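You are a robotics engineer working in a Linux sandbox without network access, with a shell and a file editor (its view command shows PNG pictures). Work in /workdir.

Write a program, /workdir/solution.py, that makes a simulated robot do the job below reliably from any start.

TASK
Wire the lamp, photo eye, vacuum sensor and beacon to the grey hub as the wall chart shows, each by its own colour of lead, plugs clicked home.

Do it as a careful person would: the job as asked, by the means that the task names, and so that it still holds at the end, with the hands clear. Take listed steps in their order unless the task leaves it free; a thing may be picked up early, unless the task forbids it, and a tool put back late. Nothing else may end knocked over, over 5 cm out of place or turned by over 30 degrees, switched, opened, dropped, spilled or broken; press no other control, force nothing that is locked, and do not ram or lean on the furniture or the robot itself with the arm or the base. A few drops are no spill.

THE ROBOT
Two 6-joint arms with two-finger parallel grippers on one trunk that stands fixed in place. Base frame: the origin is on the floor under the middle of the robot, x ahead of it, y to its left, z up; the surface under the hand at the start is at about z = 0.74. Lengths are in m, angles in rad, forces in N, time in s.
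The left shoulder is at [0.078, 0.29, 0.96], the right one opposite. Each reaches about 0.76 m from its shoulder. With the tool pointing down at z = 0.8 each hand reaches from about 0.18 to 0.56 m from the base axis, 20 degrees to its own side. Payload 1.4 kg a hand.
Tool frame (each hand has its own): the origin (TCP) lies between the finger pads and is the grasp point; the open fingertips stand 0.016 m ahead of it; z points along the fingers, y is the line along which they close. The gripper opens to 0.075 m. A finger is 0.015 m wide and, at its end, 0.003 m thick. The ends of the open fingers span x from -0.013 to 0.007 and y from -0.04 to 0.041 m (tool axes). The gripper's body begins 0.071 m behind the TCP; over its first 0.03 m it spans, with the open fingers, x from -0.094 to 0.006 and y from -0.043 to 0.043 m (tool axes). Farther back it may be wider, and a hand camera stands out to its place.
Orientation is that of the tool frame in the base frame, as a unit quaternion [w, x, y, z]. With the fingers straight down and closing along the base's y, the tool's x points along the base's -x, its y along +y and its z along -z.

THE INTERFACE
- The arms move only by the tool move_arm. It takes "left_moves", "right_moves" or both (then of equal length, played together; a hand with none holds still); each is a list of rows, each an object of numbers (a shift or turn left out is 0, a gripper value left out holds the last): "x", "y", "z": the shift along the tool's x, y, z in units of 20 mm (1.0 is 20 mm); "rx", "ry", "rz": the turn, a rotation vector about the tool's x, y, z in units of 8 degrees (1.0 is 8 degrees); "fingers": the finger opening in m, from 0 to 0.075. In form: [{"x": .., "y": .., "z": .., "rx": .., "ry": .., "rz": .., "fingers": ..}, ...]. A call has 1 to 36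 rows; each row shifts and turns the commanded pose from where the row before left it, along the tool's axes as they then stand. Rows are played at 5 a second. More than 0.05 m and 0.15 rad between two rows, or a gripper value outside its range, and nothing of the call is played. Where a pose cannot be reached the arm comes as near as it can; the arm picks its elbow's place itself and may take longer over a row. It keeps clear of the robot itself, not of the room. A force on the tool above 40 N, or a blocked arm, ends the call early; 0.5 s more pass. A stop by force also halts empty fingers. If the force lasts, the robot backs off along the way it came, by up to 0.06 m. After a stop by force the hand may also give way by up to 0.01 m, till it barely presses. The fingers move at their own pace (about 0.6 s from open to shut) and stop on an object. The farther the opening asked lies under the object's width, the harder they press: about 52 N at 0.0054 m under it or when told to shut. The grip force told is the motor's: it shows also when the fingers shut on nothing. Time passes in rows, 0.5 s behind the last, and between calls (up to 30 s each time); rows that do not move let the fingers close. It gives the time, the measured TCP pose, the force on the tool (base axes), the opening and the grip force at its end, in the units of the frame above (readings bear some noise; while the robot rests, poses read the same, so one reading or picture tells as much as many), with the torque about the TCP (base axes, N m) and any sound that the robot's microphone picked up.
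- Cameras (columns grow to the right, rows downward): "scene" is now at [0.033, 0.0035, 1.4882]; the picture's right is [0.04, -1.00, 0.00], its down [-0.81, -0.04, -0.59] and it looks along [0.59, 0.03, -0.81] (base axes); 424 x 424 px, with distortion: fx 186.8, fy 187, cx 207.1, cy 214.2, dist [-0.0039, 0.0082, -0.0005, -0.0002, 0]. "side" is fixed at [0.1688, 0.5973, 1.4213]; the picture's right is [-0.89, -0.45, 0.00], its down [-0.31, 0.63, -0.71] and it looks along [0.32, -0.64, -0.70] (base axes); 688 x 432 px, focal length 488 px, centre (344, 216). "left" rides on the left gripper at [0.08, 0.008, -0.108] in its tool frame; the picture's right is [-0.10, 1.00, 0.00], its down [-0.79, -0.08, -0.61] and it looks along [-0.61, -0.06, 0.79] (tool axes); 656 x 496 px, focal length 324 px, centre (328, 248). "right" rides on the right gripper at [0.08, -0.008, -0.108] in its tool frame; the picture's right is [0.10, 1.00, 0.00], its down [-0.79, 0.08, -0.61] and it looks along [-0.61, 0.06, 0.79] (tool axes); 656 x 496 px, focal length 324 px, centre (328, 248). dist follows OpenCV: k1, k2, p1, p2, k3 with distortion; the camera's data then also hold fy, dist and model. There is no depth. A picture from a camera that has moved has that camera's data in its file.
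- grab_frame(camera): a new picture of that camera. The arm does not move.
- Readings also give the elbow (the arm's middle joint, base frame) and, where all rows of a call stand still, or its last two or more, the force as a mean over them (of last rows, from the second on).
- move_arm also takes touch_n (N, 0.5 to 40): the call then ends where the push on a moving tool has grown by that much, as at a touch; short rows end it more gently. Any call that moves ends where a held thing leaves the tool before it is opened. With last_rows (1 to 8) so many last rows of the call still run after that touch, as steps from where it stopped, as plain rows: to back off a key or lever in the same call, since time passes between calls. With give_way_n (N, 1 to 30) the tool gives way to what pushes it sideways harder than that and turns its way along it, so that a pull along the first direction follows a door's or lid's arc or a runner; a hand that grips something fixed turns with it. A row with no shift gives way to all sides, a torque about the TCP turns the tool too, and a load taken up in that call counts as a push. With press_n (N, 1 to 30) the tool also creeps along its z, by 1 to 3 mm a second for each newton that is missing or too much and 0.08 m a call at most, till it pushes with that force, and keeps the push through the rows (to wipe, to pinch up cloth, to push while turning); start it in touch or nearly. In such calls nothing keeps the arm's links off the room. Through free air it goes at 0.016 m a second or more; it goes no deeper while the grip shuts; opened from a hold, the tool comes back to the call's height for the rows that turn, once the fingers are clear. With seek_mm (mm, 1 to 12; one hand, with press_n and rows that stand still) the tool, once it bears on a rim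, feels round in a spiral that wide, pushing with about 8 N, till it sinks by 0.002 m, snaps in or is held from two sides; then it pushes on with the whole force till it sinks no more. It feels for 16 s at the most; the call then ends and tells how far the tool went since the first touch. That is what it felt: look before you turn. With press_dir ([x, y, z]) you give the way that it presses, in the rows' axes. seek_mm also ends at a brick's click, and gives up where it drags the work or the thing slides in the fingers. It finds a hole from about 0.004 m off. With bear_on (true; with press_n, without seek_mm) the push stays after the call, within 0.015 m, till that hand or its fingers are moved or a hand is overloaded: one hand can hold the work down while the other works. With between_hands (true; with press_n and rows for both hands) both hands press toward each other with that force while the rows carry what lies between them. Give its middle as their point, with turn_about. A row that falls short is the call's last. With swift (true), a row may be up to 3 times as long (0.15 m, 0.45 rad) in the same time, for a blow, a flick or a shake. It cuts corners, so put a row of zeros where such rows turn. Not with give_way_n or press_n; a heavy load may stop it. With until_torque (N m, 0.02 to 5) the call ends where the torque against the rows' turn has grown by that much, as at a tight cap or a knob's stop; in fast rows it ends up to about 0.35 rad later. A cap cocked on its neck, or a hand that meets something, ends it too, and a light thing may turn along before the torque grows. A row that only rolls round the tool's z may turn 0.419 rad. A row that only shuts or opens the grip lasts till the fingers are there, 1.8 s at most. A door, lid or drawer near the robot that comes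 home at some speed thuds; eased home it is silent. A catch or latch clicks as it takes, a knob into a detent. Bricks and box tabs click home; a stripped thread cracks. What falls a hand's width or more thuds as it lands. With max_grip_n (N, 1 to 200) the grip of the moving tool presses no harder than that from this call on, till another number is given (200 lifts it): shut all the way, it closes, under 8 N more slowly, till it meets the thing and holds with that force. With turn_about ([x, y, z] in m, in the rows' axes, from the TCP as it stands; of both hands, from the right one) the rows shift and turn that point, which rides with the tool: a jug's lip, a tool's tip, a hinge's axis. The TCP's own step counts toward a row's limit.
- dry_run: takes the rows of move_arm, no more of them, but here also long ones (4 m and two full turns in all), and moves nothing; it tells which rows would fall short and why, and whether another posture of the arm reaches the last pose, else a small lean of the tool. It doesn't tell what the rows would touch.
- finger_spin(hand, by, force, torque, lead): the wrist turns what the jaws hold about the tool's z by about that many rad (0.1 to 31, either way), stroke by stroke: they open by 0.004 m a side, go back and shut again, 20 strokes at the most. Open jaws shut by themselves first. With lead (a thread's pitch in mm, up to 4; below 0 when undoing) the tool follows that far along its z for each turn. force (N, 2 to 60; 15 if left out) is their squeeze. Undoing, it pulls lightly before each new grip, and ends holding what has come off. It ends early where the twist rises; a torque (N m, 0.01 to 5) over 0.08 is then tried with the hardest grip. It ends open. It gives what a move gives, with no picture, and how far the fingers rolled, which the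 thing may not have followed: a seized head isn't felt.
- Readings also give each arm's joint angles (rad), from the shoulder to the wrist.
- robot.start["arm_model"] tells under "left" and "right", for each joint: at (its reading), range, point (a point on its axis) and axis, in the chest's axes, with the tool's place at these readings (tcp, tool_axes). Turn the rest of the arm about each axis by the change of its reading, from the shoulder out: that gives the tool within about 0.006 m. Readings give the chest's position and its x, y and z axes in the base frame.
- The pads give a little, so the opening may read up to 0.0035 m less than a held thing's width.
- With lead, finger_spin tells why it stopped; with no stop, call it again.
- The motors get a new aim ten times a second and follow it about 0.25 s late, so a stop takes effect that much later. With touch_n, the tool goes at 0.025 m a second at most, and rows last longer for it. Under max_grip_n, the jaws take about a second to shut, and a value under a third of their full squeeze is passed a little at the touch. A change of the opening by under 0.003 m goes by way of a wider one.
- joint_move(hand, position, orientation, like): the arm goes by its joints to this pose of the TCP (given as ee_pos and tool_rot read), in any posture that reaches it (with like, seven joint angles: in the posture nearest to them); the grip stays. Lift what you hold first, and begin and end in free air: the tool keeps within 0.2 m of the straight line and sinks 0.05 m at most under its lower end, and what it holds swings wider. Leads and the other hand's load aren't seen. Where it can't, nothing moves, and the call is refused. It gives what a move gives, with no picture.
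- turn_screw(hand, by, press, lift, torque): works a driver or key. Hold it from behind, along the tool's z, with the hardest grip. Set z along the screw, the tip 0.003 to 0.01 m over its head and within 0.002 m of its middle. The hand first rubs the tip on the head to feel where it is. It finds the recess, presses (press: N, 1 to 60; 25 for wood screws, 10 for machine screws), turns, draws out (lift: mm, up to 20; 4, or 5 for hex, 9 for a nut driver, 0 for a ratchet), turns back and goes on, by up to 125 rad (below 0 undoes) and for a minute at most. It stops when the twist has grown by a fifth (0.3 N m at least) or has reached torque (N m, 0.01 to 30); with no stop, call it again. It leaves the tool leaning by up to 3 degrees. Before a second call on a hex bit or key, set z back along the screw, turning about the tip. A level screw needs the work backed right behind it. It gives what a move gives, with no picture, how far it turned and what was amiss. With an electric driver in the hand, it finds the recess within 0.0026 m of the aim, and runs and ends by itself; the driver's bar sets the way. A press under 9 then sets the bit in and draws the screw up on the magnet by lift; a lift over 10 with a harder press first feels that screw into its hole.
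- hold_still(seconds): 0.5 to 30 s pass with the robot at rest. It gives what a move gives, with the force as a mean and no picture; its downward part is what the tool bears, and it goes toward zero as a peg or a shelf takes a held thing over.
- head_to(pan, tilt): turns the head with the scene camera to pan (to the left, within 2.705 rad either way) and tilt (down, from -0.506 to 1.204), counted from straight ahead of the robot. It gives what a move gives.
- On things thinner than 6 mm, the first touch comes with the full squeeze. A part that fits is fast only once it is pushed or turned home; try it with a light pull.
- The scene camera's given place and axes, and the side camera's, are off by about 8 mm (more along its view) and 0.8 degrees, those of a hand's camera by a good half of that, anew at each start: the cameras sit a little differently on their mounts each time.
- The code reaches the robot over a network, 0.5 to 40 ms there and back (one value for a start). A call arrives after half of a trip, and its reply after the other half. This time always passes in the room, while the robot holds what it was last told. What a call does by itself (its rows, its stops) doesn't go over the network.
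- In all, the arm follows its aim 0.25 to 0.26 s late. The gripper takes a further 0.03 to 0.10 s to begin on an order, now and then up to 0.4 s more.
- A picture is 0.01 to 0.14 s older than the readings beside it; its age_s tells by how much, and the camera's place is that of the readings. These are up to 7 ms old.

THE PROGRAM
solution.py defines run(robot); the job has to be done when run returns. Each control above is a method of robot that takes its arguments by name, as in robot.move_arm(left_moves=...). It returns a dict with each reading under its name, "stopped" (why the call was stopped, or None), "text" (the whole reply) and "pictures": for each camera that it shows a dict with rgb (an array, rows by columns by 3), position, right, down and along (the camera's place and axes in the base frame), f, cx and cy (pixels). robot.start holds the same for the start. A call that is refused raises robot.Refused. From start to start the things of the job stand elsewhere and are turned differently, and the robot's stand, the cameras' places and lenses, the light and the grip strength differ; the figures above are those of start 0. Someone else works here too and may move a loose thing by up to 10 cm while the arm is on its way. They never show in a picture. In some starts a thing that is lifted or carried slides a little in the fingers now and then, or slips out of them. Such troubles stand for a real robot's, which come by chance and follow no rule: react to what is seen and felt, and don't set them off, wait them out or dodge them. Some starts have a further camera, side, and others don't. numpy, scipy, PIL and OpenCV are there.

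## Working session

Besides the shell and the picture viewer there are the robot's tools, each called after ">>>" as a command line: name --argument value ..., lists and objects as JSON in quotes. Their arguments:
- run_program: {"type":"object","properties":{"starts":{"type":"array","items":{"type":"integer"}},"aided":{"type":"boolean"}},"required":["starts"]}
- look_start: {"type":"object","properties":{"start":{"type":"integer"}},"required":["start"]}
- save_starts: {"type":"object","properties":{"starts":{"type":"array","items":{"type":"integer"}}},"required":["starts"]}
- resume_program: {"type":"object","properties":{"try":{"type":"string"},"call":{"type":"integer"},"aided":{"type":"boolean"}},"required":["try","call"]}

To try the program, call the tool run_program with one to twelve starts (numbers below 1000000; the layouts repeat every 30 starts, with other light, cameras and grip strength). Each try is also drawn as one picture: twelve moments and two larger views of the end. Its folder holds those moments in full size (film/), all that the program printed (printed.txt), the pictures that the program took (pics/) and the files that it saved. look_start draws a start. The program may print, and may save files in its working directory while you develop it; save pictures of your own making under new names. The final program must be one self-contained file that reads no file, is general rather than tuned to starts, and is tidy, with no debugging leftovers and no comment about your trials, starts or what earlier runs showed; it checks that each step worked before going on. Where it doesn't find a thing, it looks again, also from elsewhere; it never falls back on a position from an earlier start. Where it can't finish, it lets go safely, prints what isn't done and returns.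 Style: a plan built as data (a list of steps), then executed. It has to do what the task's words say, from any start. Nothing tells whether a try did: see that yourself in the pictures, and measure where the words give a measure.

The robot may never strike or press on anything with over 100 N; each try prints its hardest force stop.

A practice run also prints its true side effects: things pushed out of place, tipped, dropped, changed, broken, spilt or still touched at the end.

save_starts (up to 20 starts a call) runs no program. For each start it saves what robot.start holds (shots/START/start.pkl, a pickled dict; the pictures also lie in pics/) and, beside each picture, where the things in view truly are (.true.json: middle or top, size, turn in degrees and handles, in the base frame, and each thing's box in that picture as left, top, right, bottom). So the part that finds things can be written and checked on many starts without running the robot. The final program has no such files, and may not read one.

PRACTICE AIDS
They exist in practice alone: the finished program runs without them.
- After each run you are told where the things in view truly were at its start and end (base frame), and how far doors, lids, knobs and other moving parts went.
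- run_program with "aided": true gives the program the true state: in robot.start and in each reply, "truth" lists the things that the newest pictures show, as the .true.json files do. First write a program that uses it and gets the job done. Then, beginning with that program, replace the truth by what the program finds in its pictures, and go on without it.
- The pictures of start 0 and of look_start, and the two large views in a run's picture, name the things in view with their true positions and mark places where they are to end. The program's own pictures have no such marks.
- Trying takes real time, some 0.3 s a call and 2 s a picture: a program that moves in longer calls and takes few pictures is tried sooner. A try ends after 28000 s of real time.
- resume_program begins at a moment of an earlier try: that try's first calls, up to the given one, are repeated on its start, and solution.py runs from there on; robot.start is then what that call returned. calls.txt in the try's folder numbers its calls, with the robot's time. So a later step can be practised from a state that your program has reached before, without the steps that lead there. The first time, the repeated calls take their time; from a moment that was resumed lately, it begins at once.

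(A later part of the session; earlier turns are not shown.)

>>> run_program --starts '[71,77,91,37,33,51,56,64,45,32,49,53]'

```text
start 71: the program ran to its end; ended at 698 s after 533 calls; force stops 0; side effects: none; picture: runs/037_start71/film.png
truly, at the start (base frame, m): yellow lead middle [0.332, -0.144, 0.745]; yellow plug middle [0.307, -0.012, 0.747], turned 13.0 degrees; yellow plug middle [0.267, -0.032, 0.747], turned 50.0 degrees; red lead middle [0.348, 0.199, 0.744]; red plug middle [0.325, 0.068, 0.747], turned -15.0 degrees; red plug middle [0.289, 0.077, 0.747], turned -22.0 degrees; green lead middle [0.412, 0.319, 0.743]; green plug middle [0.437, 0.184, 0.747], turned 170.0 degrees; green plug middle [0.401, 0.188, 0.748], turned -22.0 degrees; blue lead middle [0.394, -0.042, 0.742]; blue plug middle [0.444, 0.083, 0.747], turned -43.0 degrees; blue plug middle [0.403, 0.094, 0.747], turned -157.0 degrees
truly, at the end (base frame, m): yellow lead middle [0.237, 0.126, 0.836]; yellow plug middle [0.225, 0.145, 0.788], turned -137.0 degrees; yellow plug middle [0.225, 0.254, 0.796], turned -177.0 degrees; red lead middle [0.246, 0.201, 0.845]; red plug middle [0.224, 0.095, 0.789], turned 63.0 degrees; red plug middle [0.225, 0.37, 0.796], turned -83.0 degrees; green lead middle [0.23, -0.066, 0.836]; green plug middle [0.224, -0.238, 0.787], turned 141.0 degrees; green plug middle [0.225, 0.045, 0.788], turned -22.0 degrees; blue lead middle [0.283, -0.103, 0.803]; blue plug middle [0.225, -0.005, 0.788], turned 0.0 degrees; blue plug middle [0.225, -0.12, 0.792], turned 72.0 degrees

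start 77: the program ran to its end; ended at 843 s after 650 calls; force stops 0; side effects: none; picture: runs/037_start77/film.png
truly, at the start (base frame, m): yellow lead middle [0.291, -0.187, 0.742]; yellow plug middle [0.341, -0.064, 0.747], turned -27.0 degrees; yellow plug middle [0.301, -0.05, 0.747], turned -76.0 degrees; red lead middle [0.317, 0.305, 0.742]; red plug middle [0.343, 0.172, 0.747], turned 23.0 degrees; red plug middle [0.3, 0.173, 0.747], turned 28.0 degrees; green lead middle [0.345, 0.178, 0.743]; green plug middle [0.33, 0.039, 0.747], turned -10.0 degrees; green plug middle [0.293, 0.059, 0.747], turned -9.0 degrees; blue lead middle [0.444, -0.15, 0.742]; blue plug middle [0.453, -0.015, 0.747], turned -8.0 degrees; blue plug middle [0.411, -0.019, 0.747], turned -164.0 degrees
truly, at the end (base frame, m): yellow lead middle [0.288, 0.163, 0.807]; yellow plug middle [0.225, 0.255, 0.796], turned 78.0 degrees; yellow plug middle [0.225, 0.145, 0.789], turned 53.0 degrees; red lead middle [0.224, 0.236, 0.824]; red plug middle [0.225, 0.095, 0.788], turned -169.0 degrees; red plug middle [0.225, 0.37, 0.796], turned -86.0 degrees; green lead middle [0.231, -0.105, 0.803]; green plug middle [0.225, -0.238, 0.786], turned 178.0 degrees; green plug middle [0.224, 0.045, 0.788], turned -96.0 degrees; blue lead middle [0.291, -0.101, 0.808]; blue plug middle [0.225, -0.005, 0.788], turned 72.0 degrees; blue plug middle [0.225, -0.12, 0.792], turned 94.0 degrees

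start 91: the program ran to its end; ended at 1024 s after 800 calls; force stops 0; side effects: yellow lead is still touched; picture: runs/037_start91/film.png
truly, at the start (base frame, m): yellow lead middle [0.299, -0.244, 0.742]; yellow plug middle [0.337, -0.114, 0.747], turned -24.0 degrees; yellow plug middle [0.295, -0.109, 0.747], turned -109.0 degrees; red lead middle [0.343, 0.211, 0.742]; red plug middle [0.333, 0.076, 0.747], turned 134.0 degrees; red plug middle [0.292, 0.086, 0.747], turned 16.0 degrees; green lead middle [0.42, 0.247, 0.742]; green plug middle [0.43, 0.113, 0.747], turned 168.0 degrees; green plug middle [0.389, 0.116, 0.747], turned 17.0 degrees; blue lead middle [0.452, -0.166, 0.742]; blue plug middle [0.427, -0.033, 0.747], turned 7.0 degrees; blue plug middle [0.387, -0.047, 0.747], turned -149.0 degrees
truly, at the end (base frame, m): yellow lead middle [0.171, 0.064, 0.857]; yellow plug middle [0.226, 0.045, 0.79], turned 39.0 degrees; red lead middle [0.246, 0.141, 0.801]; red plug middle [0.226, -0.004, 0.79], turned 83.0 degrees; red plug middle [0.225, 0.27, 0.797], turned -81.0 degrees; green lead middle [0.228, -0.189, 0.819]; green plug middle [0.224, -0.338, 0.787], turned -167.0 degrees; green plug middle [0.225, -0.055, 0.788], turned -37.0 degrees; blue lead middle [0.275, -0.207, 0.802]; blue plug middle [0.225, -0.105, 0.788], turned -51.0 degrees; blue plug middle [0.225, -0.219, 0.793], turned 77.0 degrees

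start 37: the program ran to its end; ended at 930 s after 657 calls; force stops 0; side effects: none; picture: runs/037_start37/film.png
truly, at the start (base frame, m): yellow lead middle [0.351, -0.171, 0.742]; yellow plug middle [0.373, -0.038, 0.747], turned -17.0 degrees; yellow plug middle [0.331, -0.038, 0.747], turned -102.0 degrees; red lead middle [0.326, 0.279, 0.742]; red plug middle [0.368, 0.162, 0.747], turned -160.0 degrees; red plug middle [0.331, 0.141, 0.747], turned 46.0 degrees; green lead middle [0.414, 0.305, 0.742]; green plug middle [0.454, 0.176, 0.747], turned -179.0 degrees; green plug middle [0.413, 0.17, 0.747], turned 31.0 degrees; blue lead middle [0.453, -0.131, 0.742]; blue plug middle [0.517, -0.012, 0.747], turned -32.0 degrees; blue plug middle [0.477, 0.002, 0.747], turned 172.0 degrees
truly, at the end (base frame, m): yellow lead middle [0.336, 0.108, 0.807]; yellow plug middle [0.275, 0.205, 0.796], turned 69.0 degrees; yellow plug middle [0.275, 0.095, 0.789], turned 108.0 degrees; red lead middle [0.295, 0.184, 0.803]; red plug middle [0.275, 0.045, 0.788], turned 84.0 degrees; red plug middle [0.275, 0.32, 0.796], turned -113.0 degrees; green lead middle [0.285, -0.152, 0.858]; green plug middle [0.274, -0.288, 0.787], turned 79.0 degrees; green plug middle [0.275, -0.005, 0.788], turned -93.0 degrees; blue lead middle [0.345, -0.148, 0.799]; blue plug middle [0.275, -0.055, 0.788], turned 59.0 degrees; blue plug middle [0.275, -0.17, 0.792], turned 98.0 degrees

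start 33: the program ran to its end; ended at 778 s after 561 calls; force stops 0; side effects: none; picture: runs/037_start33/film.png
truly, at the start (base frame, m): yellow lead middle [0.354, -0.082, 0.744]; yellow plug middle [0.372, 0.052, 0.747], turned 177.0 degrees; yellow plug middle [0.332, 0.051, 0.747], turned 178.0 degrees; red lead middle [0.324, 0.323, 0.742]; red plug middle [0.358, 0.2, 0.747], turned -169.0 degrees; red plug middle [0.319, 0.185, 0.747], turned 30.0 degrees; green lead middle [0.511, 0.26, 0.742]; green plug middle [0.507, 0.125, 0.747], turned 162.0 degrees; green plug middle [0.466, 0.132, 0.747], turned 12.0 degrees; blue lead middle [0.373, -0.087, 0.744]; blue plug middle [0.451, 0.013, 0.747], turned -18.0 degrees; blue plug middle [0.42, 0.049, 0.747], turned -30.0 degrees
truly, at the end (base frame, m): yellow lead middle [0.34, 0.156, 0.809]; yellow plug middle [0.275, 0.255, 0.796], turned 92.0 degrees; yellow plug middle [0.275, 0.145, 0.788], turned 121.0 degrees; red lead middle [0.284, 0.227, 0.799]; red plug middle [0.275, 0.095, 0.788], turned -150.0 degrees; red plug middle [0.275, 0.37, 0.796], turned -104.0 degrees; green lead middle [0.3, -0.09, 0.818]; green plug middle [0.275, -0.237, 0.787], turned 126.0 degrees; green plug middle [0.275, 0.045, 0.788], turned -90.0 degrees; blue lead middle [0.25, -0.097, 0.798]; blue plug middle [0.275, -0.12, 0.792], turned 134.0 degrees; blue plug middle [0.274, -0.005, 0.789], turned 135.0 degrees

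start 51: the program ran to its end; ended at 1645 s after 1103 calls; force stops 3, the hardest at 40 N; side effects: yellow lead a is still touched; green lead is still touched; picture: runs/037_start51/film.png
truly, at the start (base frame, m): yellow lead middle [0.38, -0.122, 0.744]; yellow plug middle [0.379, 0.016, 0.747], turned 19.0 degrees; yellow plug middle [0.342, -0.003, 0.747], turned 21.0 degrees; red lead middle [0.345, 0.218, 0.742]; red plug middle [0.371, 0.088, 0.747], turned 178.0 degrees; red plug middle [0.33, 0.082, 0.747], turned 16.0 degrees; green lead middle [0.456, 0.293, 0.742]; green plug middle [0.461, 0.158, 0.747], turned 166.0 degrees; green plug middle [0.419, 0.163, 0.747], turned 16.0 degrees; blue lead middle [0.396, -0.198, 0.742]; blue plug middle [0.448, -0.073, 0.747], turned -32.0 degrees; blue plug middle [0.407, -0.063, 0.747], turned 176.0 degrees
truly, at the end (base frame, m): yellow lead middle [0.252, -0.11, 0.798]; yellow plug middle [0.374, -0.078, 0.903], turned 10.0 degrees; yellow plug middle [0.201, -0.121, 0.576], turned 103.0 degrees; red lead middle [0.299, 0.176, 0.788]; red plug middle [0.275, 0.045, 0.788], turned -164.0 degrees; red plug middle [0.275, 0.32, 0.796], turned -107.0 degrees; green lead middle [0.332, -0.124, 0.867]; green plug middle [0.276, -0.285, 0.787], turned 175.0 degrees; green plug middle [0.276, -0.006, 0.789], turned -94.0 degrees; blue lead middle [0.308, -0.178, 0.79]; blue plug middle [0.275, -0.055, 0.789], turned 7.0 degrees; blue plug middle [0.275, -0.17, 0.792], turned 39.0 degrees

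start 56: the program ran to its end; ended at 791 s after 592 calls; force stops 0; side effects: none; picture: runs/037_start56/film.png
truly, at the start (base frame, m): yellow lead middle [0.353, -0.25, 0.742]; yellow plug middle [0.37, -0.116, 0.747], turned -38.0 degrees; yellow plug middle [0.328, -0.118, 0.747], turned -74.0 degrees; red lead middle [0.372, 0.112, 0.742]; red plug middle [0.376, -0.023, 0.747], turned 152.0 degrees; red plug middle [0.334, -0.017, 0.747], turned 10.0 degrees; green lead middle [0.537, 0.095, 0.742]; green plug middle [0.512, -0.039, 0.747], turned 153.0 degrees; green plug middle [0.475, -0.022, 0.747], turned -15.0 degrees; blue lead middle [0.419, -0.31, 0.742]; blue plug middle [0.469, -0.184, 0.747], turned -22.0 degrees; blue plug middle [0.428, -0.175, 0.747], turned 177.0 degrees
truly, at the end (base frame, m): yellow lead middle [0.346, 0.071, 0.798]; yellow plug middle [0.275, 0.155, 0.796], turned 75.0 degrees; yellow plug middle [0.275, 0.045, 0.788], turned 121.0 degrees; red lead middle [0.294, 0.138, 0.803]; red plug middle [0.275, -0.005, 0.788], turned 94.0 degrees; red plug middle [0.275, 0.27, 0.796], turned -115.0 degrees; green lead middle [0.282, -0.211, 0.839]; green plug middle [0.274, -0.338, 0.786], turned 172.0 degrees; green plug middle [0.275, -0.055, 0.788], turned -99.0 degrees; blue lead middle [0.323, -0.19, 0.808]; blue plug middle [0.274, -0.105, 0.788], turned -106.0 degrees; blue plug middle [0.275, -0.219, 0.793], turned 104.0 degrees; spare suction cup middle [0.334, 0.785, 1.058], turned 0.0 degrees; spare suction cup middle [0.266, 0.785, 1.058], turned 0.0 degrees

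start 64: the program ran to its end; ended at 953 s after 677 calls; force stops 0; side effects: none; picture: runs/037_start64/film.png
truly, at the start (base frame, m): yellow lead middle [0.377, -0.285, 0.742]; yellow plug middle [0.417, -0.166, 0.747], turned -39.0 degrees; yellow plug middle [0.379, -0.147, 0.747], turned -76.0 degrees; red lead middle [0.375, 0.241, 0.742]; red plug middle [0.411, 0.12, 0.747], turned -166.0 degrees; red plug middle [0.373, 0.103, 0.747], turned 33.0 degrees; green lead middle [0.466, 0.138, 0.742]; green plug middle [0.435, 0.007, 0.747], turned 151.0 degrees; green plug middle [0.397, 0.023, 0.747], turned -1.0 degrees; blue lead middle [0.498, -0.143, 0.742]; blue plug middle [0.565, -0.026, 0.747], turned -34.0 degrees; blue plug middle [0.526, -0.011, 0.747], turned 170.0 degrees
truly, at the end (base frame, m): yellow lead middle [0.367, 0.118, 0.798]; yellow plug middle [0.325, 0.045, 0.788], turned 114.0 degrees; yellow plug middle [0.325, 0.155, 0.796], turned 97.0 degrees; red lead middle [0.322, 0.124, 0.81]; red plug middle [0.325, -0.005, 0.788], turned -147.0 degrees; red plug middle [0.325, 0.27, 0.796], turned -121.0 degrees; green lead middle [0.344, -0.202, 0.797]; green plug middle [0.325, -0.338, 0.786], turned 104.0 degrees; green plug middle [0.326, -0.055, 0.788], turned -107.0 degrees; blue lead middle [0.388, -0.198, 0.802]; blue plug middle [0.324, -0.104, 0.789], turned 69.0 degrees; blue plug middle [0.325, -0.22, 0.792], turned 98.0 degrees

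start 45: the program ran to its end; ended at 755 s after 572 calls; force stops 0; side effects: none; picture: runs/037_start45/film.png
truly, at the start (base frame, m): yellow lead middle [0.473, -0.163, 0.744]; yellow plug middle [0.421, -0.039, 0.748], turned 103.0 degrees; yellow plug middle [0.384, -0.062, 0.748], turned 116.0 degrees; red lead middle [0.407, 0.297, 0.742]; red plug middle [0.426, 0.164, 0.747], turned 171.0 degrees; red plug middle [0.384, 0.164, 0.747], turned 30.0 degrees; green lead middle [0.471, 0.19, 0.743]; green plug middle [0.424, 0.092, 0.747], turned 175.0 degrees; green plug middle [0.382, 0.092, 0.747], turned 16.0 degrees; blue lead middle [0.423, -0.156, 0.743]; blue plug middle [0.516, -0.058, 0.748], turned 121.0 degrees; blue plug middle [0.484, -0.035, 0.747], turned 151.0 degrees
truly, at the end (base frame, m): yellow lead middle [0.373, 0.142, 0.803]; yellow plug middle [0.325, 0.255, 0.796], turned -8.0 degrees; yellow plug middle [0.325, 0.145, 0.788], turned 94.0 degrees; red lead middle [0.341, 0.23, 0.797]; red plug middle [0.325, 0.095, 0.788], turned 114.0 degrees; red plug middle [0.325, 0.37, 0.797], turned -107.0 degrees; green lead middle [0.334, -0.114, 0.783]; green plug middle [0.325, -0.238, 0.786], turned 127.0 degrees; green plug middle [0.326, 0.045, 0.788], turned -106.0 degrees; blue lead middle [0.38, -0.086, 0.811]; blue plug middle [0.325, -0.005, 0.788], turned -18.0 degrees; blue plug middle [0.325, -0.12, 0.792], turned -90.0 degrees

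start 32: the program ran to its end; ended at 721 s after 514 calls; force stops 0; side effects: none; picture: runs/037_start32/film.png
truly, at the start (base frame, m): yellow lead middle [0.433, -0.162, 0.742]; yellow plug middle [0.47, -0.036, 0.747], turned -23.0 degrees; yellow plug middle [0.43, -0.025, 0.747], turned -71.0 degrees; red lead middle [0.461, 0.236, 0.742]; red plug middle [0.48, 0.102, 0.747], turned 159.0 degrees; red plug middle [0.438, 0.103, 0.747], turned 16.0 degrees; green lead middle [0.626, 0.279, 0.742]; green plug middle [0.574, 0.155, 0.747], turned 141.0 degrees; green plug middle [0.538, 0.177, 0.747], turned -9.0 degrees; blue lead middle [0.591, -0.095, 0.742]; blue plug middle [0.627, 0.036, 0.747], turned -19.0 degrees; blue plug middle [0.585, 0.041, 0.747], turned -175.0 degrees
truly, at the end (base frame, m): yellow lead middle [0.294, 0.206, 0.835]; yellow plug middle [0.375, 0.255, 0.796], turned -62.0 degrees; yellow plug middle [0.375, 0.145, 0.788], turned -66.0 degrees; red lead middle [0.417, 0.249, 0.797]; red plug middle [0.375, 0.37, 0.796], turned -129.0 degrees; red plug middle [0.375, 0.095, 0.788], turned -173.0 degrees; green lead middle [0.349, -0.093, 0.809]; green plug middle [0.375, 0.045, 0.788], turned 142.0 degrees; green plug middle [0.375, -0.238, 0.786], turned 22.0 degrees; blue lead middle [0.306, -0.073, 0.794]; blue plug middle [0.375, -0.12, 0.792], turned -58.0 degrees; blue plug middle [0.375, -0.005, 0.788], turned 15.0 degrees

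start 49: the program ran to its end; ended at 1000 s after 710 calls; force stops 0; side effects: none; picture: runs/037_start49/film.png
truly, at the start (base frame, m): yellow lead middle [0.432, -0.217, 0.742]; yellow plug middle [0.482, -0.098, 0.747], turned -36.0 degrees; yellow plug middle [0.444, -0.08, 0.747], turned -74.0 degrees; red lead middle [0.465, 0.226, 0.744]; red plug middle [0.481, 0.09, 0.748], turned -115.0 degrees; red plug middle [0.433, 0.096, 0.747], turned 176.0 degrees; green lead middle [0.469, 0.11, 0.742]; green plug middle [0.551, 0.003, 0.747], turned 150.0 degrees; green plug middle [0.514, -0.017, 0.747], turned 58.0 degrees; blue lead middle [0.61, -0.21, 0.742]; blue plug middle [0.599, -0.075, 0.747], turned 1.0 degrees; blue plug middle [0.558, -0.085, 0.747], turned -156.0 degrees
truly, at the end (base frame, m): yellow lead middle [0.297, 0.104, 0.862]; yellow plug middle [0.375, 0.155, 0.796], turned -84.0 degrees; yellow plug middle [0.374, 0.045, 0.789], turned -5.0 degrees; red lead middle [0.41, 0.154, 0.795]; red plug middle [0.375, 0.27, 0.796], turned -151.0 degrees; red plug middle [0.375, -0.006, 0.788], turned -174.0 degrees; green lead middle [0.405, -0.192, 0.807]; green plug middle [0.375, -0.338, 0.786], turned 37.0 degrees; green plug middle [0.375, -0.055, 0.788], turned -138.0 degrees; blue lead middle [0.322, -0.157, 0.797]; blue plug middle [0.374, -0.22, 0.792], turned -166.0 degrees; blue plug middle [0.375, -0.105, 0.788], turned -10.0 degrees

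start 53: the program ran to its end; ended at 929 s after 676 calls; force stops 0; side effects: none; picture: runs/037_start53/film.png
truly, at the start (base frame, m): yellow lead middle [0.421, -0.095, 0.742]; yellow plug middle [0.437, 0.039, 0.747], turned -37.0 degrees; yellow plug middle [0.395, 0.037, 0.747], turned -73.0 degrees; red lead middle [0.444, 0.255, 0.745]; red plug middle [0.427, 0.122, 0.747], turned -12.0 degrees; red plug middle [0.38, 0.142, 0.747], turned 147.0 degrees; green lead middle [0.494, 0.234, 0.744]; green plug middle [0.551, 0.11, 0.747], turned 18.0 degrees; green plug middle [0.509, 0.101, 0.747], turned 15.0 degrees; blue lead middle [0.48, -0.161, 0.742]; blue plug middle [0.522, -0.032, 0.747], turned -19.0 degrees; blue plug middle [0.48, -0.025, 0.747], turned -180.0 degrees
truly, at the end (base frame, m): yellow lead middle [0.383, 0.157, 0.807]; yellow plug middle [0.325, 0.255, 0.797], turned 61.0 degrees; yellow plug middle [0.325, 0.145, 0.788], turned 102.0 degrees; red lead middle [0.322, 0.228, 0.818]; red plug middle [0.325, 0.37, 0.796], turned 93.0 degrees; red plug middle [0.324, 0.095, 0.788], turned -8.0 degrees; green lead middle [0.287, -0.113, 0.839]; green plug middle [0.325, -0.238, 0.786], turned -170.0 degrees; green plug middle [0.325, 0.045, 0.788], turned 56.0 degrees; blue lead middle [0.392, -0.096, 0.804]; blue plug middle [0.324, -0.005, 0.788], turned 79.0 degrees; blue plug middle [0.325, -0.12, 0.792], turned 108.0 degrees
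```

```bash
cd /workdir; python3 dev/sm.py '037*'
```

```text
037_start32 
  61 red: Pr111 H SlX2.* P DRAGl-90/s0.0 Pr111 H Sllam.* 
  172 yellow: Pr-90 H SlX1.* Pr-90 !229:[fingers have come down on something] Pl-70/s-6.0 DOWN Pr-105 H Sleye.* 
  301 blue: Pl-105 H SrX4.* Pl-90 H Srvac.* 
  396 green: Pl-105 H SrX3.* Pl-55/s3.0 DOWN Pl-105 H Srbea.* T I 
  END 514 calls 722s real 802s missing [] 
037_start33 
  67 red: Pr111 H Sllam.* Pl-105 H SrX2.* 
  172 yellow: Pl98 H !207:[right fingers did not close on plug alone] H SrX1.* Pl-90 H Sreye.* 
  295 blue: P DRAGl-70/s0.0 Pr-70/s-6.0 DOWN Pl-90 H Srvac.* Pl-90 H SrX4.* 
  434 green: Pr111 H SlX3..* Pl-55/s-6.0 Slbea.* T I 
  END 561 calls 778s real 903s missing [] 
037_start37 
  65 red: Pr111 H Sllam.* Pr111 H SlX2.* 
  161 yellow: Pl111 H SrX1.* Pl98 H Sreye. <262 stopped in row 9 (right hand): the arm was blocked> !262:[stopped in row 9 (right hand): arm was block] Sreye.* 
  283 blue: Pl111 H Srvac.* Pl111 H SrX4.* 
  389 green: Pr111 H SlX3.* Pl-55/s3.0 DOWN Pl-70/s-6.0 DOWN Pr-70/s-6.0 DOWN Pl-70/s-6.0 DOWN Pr-70/s3.0 DOWN Pl-70/s-6.0 DOWN Pl-70/s3.0 DOWN Pl-105 H Srbea.* T I 
  END 657 calls 930s real 1105s missing [] 
037_start45 
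  65 green: Pr111 H SlX3.* Pl-90 H Srbea.* 
  158 red: Pr111 H Sllam.* Pl-70/s-6.0 DOWN Pl-90 H SrX2.* 
  278 yellow: Pl98 H SrX1.* Pr-90 H Sleye.* 
  395 blue: Pl-105 H Srvac.* Pl-105 !458:[left hand is held back] P DRAG !472:[blue lead offers no hold] P DRAG !476:[blue lead offers no hold] P DRAGl110/s0.0 Pl-105 H SrX4.* T I 
  END 572 calls 755s real 916s missing [] 
037_start49 
  65 red: Pr111 H SlX2.* Pl-70/s-6.0 DOWN Pr111/s14.5 H Sllam.* 
  181 yellow: Pl-105 H SrX1.* Pr-70/s3.0 DOWN Pr-90 H Sleye.* 
  317 blue: Pr-90 H SlX4.* Pr-70/s-6.0 DOWN P <394 right OOR>l-90 H Srvac.* 
  445 green: Pr-105 H SlX3.* Pr-55/s3.0 DOWN Pr-90/s-6.0 DOWN Pr-90/s-6.0 DOWN Pr-90/s3.0 !557:[green plug is no longer where it was] Pr-90/s-6.0 DOWN Pr-90/s-6.0 DOWN Pr-90/s-6.0 !600:[green plug is no longer where it was] Pr-70/s-6.0 !618:[fingers did not close on green plug alone] Pr-55/s-6.0 !628:[green plug is no longer where it was] Pl-55/s3.0 !649:[fingers did not close on green plug alone] Pl-105 H Srbea.* T I 
  END 710 calls 1000s real 1206s missing [] 
037_start51 
  69 red: Pr111 H Sllam.* Pl-105 H SrX2.* 
  157 yellow: Pl98 H SrX1.* Pl-90 H Sreye.* <267 heard: pop> I <269 heard: pop> 
  274 blue: Pl111 H !312:[right fingers did not close on plug alone] H !335:[right fingers did not close on plug alone] H !356:[right fingers did not close on plug alone] DOWN Pl111 H Srvac.* Pl-90 H SrX4.* <466 stopped in row 5 (right hand): the force on the to> !466:[stopped in row 5 (right hand): force on tool] <467 heard: pop> SrX4.* I REPRESS. REPRESS. REPRESS. REPRESS. 
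  547 green: Pr111 !561:[fingers did not close on green plug alone] Pr111/s14.5 !576:[fingers did not close on green plug alone] Pr111/s14.5 H SlX3.* Pl-70/s-6.0 DOWN Pr90/s3.0 !666:[right hand is held back] Pl-90 H Srbea.* T I 
  761 yellow: P DRAG !770:[yellow lead offers no hold] P DRAG !793:[yellow lead offers no hold] P DRAG !801:[yellow lead offers no hold] P DRAG !811:[yellow lead offers no hold] P DRAGr90/s0.0 P DRAGr-90/s0.0 !846:[right hand is held back] P DRAG <868 the right forearm leant on something, up to 11 N> !869:[neither camera can get a view] P <871 the right forearm leant on something, up to 25 N>r-105 !878:[yellow plug is no longer where it was] P <883 the right forearm leant on something, up to 17 N>r-120 <888 the rig
  971 yellow: P DRAG !990:[yellow lead offers no hold] P DRAG !1005:[yellow lead offers no hold] P DRAGr-90/s0.0 !1013:[right hand is held back] P DRAG <1044 heard: thud> !1045:[yellow lead offers no hold] Pr90/s-6.0 DOWN Pr90/s-6.0 DOWN Pl98 H !1102:[Traceback (most recent call last):] !1102:[KeyboardInterrupt] 
  END 1103 calls 1645s real 2700s missing [('yellow', 'X1'), ('yellow', 'eye')] 
037_start53 
  67 red: Pr111 !75:[fingers have come down on something] Pr111 H Sllam.* Pr111 H SlX2.* 
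  182 yellow: Pl98 DOWN Pl98 H SrX1.* Pl-90/s3.0 DOWN Pr-90 H Sleye.* 
  316 blue: Pl-105 H Srvac.* Pl90/s3.0 DOWN Pl-105 H SrX4.* 
  442 green: P DRAGl90/s0.0 Pl-70/s-6.0 !477:[fingers did not close on green plug alone] P DRAGl-70/s0.0 P DRAGl90/s0.0 P DRAGl90/s0.0 Pl-90 H SrX3.* Pl-70/s3.0 DOWN Pl-90 H Srbea.* T I 
  END 676 calls 929s real 1026s missing [] 
037_start56 
  65 red: Pr111 H Sllam.* Pl-70/s-6.0 DOWN Pr111 H SlX2.* 
  178 yellow: Pl111 H !218:[right fingers did not close on plug alone] H SrX1.* Pl90/s-6.0 DOWN Pl98 DOWN Pl98 H Sreye.* 
  357 blue: Pl111 H Srvac.* Pr-55/s-6.0 SrX4.* 
  446 green: Pr111 H SlX3.* P DRAGr-90/s0.0 Pl-90 H Srbea.* T I 
  END 592 calls 791s real 898s missing [] 
037_start64 
  71 green: Pr111 H SlX3...* Pr-90/s3.0 DOWN Pr-90/s3.0 DOWN Pl-90 H Srbea.* 
  226 red: Pr-105 H Sllam.* Pr111 H SlX2.* 
  316 yellow: Pl-105 H SrX1.* Pl-90 !374:[yellow plug is no longer where it was] Pr98/s14.5 !384:[right hand is held back] Pl90/s-6.0 DOWN Pr98 !423:[right hand is held back] P DRAGr-90/s0.0 Pr111 !457:[yellow plug is no longer where it was] Pr111/s14.5 H Sleye.* 
  518 blue: Pl-105 H Srvac..* Pr-70/s-6.0 DOWN Pl111 H SrX4.* T I 
  END 677 calls 953s real 1080s missing [] 
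037_start71 
  63 red: Pr111 H Sllam.* Pr111 H SlX2.* 
  166 yellow: Pr-105 H SlX1.* Pl-90/s-6.0 DOWN Pl-90/s3.0 DOWN Pr-90 H Sleye.* 
  295 blue: Pl-105 H Srvac.* Pl111 H SrX4.* 
  399 green: Pr111 H SlX3.* Pl-70/s-6.0 DOWN Pl-90 H Srbea.* T I 
  END 533 calls 698s real 868s missing [] 
037_start77 
  64 red: Pr111 H Sllam.* Pr111 H SlX2.* 
  167 green: Pr-105 H SlX3.* Pl-90/s14.5 H Srbea.* 
  267 yellow: Pr-105 H SlX1.* Pl-90/s-6.0 DOWN Pr-90 H Sleye. <367 left OOR>. <372 left OOR> <373 left OOR>. <386 left OOR>. <392 left OOR>.. !415:[plug does not click home in eye] DOWN Pr-90 H Sleye.* 
  471 blue: Pl111 H Srvac.* Pl60/s-6.0 !539:[fingers have come down on something] P DRAGl70/s0.0 Pl-105 H SrX4.* T I 
  END 650 calls 843s real 1025s missing [] 
037_start91 
  67 red: Pr111 H Sllam.* Pl-70/s-6.0 DOWN Pr111 H SlX2..* 
  190 yellow: Pl111 H SrX1.....* Pr-90/s14.5 H Sleye.* 
  321 blue: Pl111 H Srvac.* Pl111 H SrX4.* 
  428 green: Pr111 H SlX3.* P DRAGr-90/s0.0 Pr90/s-6.0 DOWN Pl-90 H Srbea.* T SWING SWING SWING SWING SWING SWING !792:[not done: a lead may still touch robot] I 
  END 800 calls 1024s real 1323s missing [] 
```

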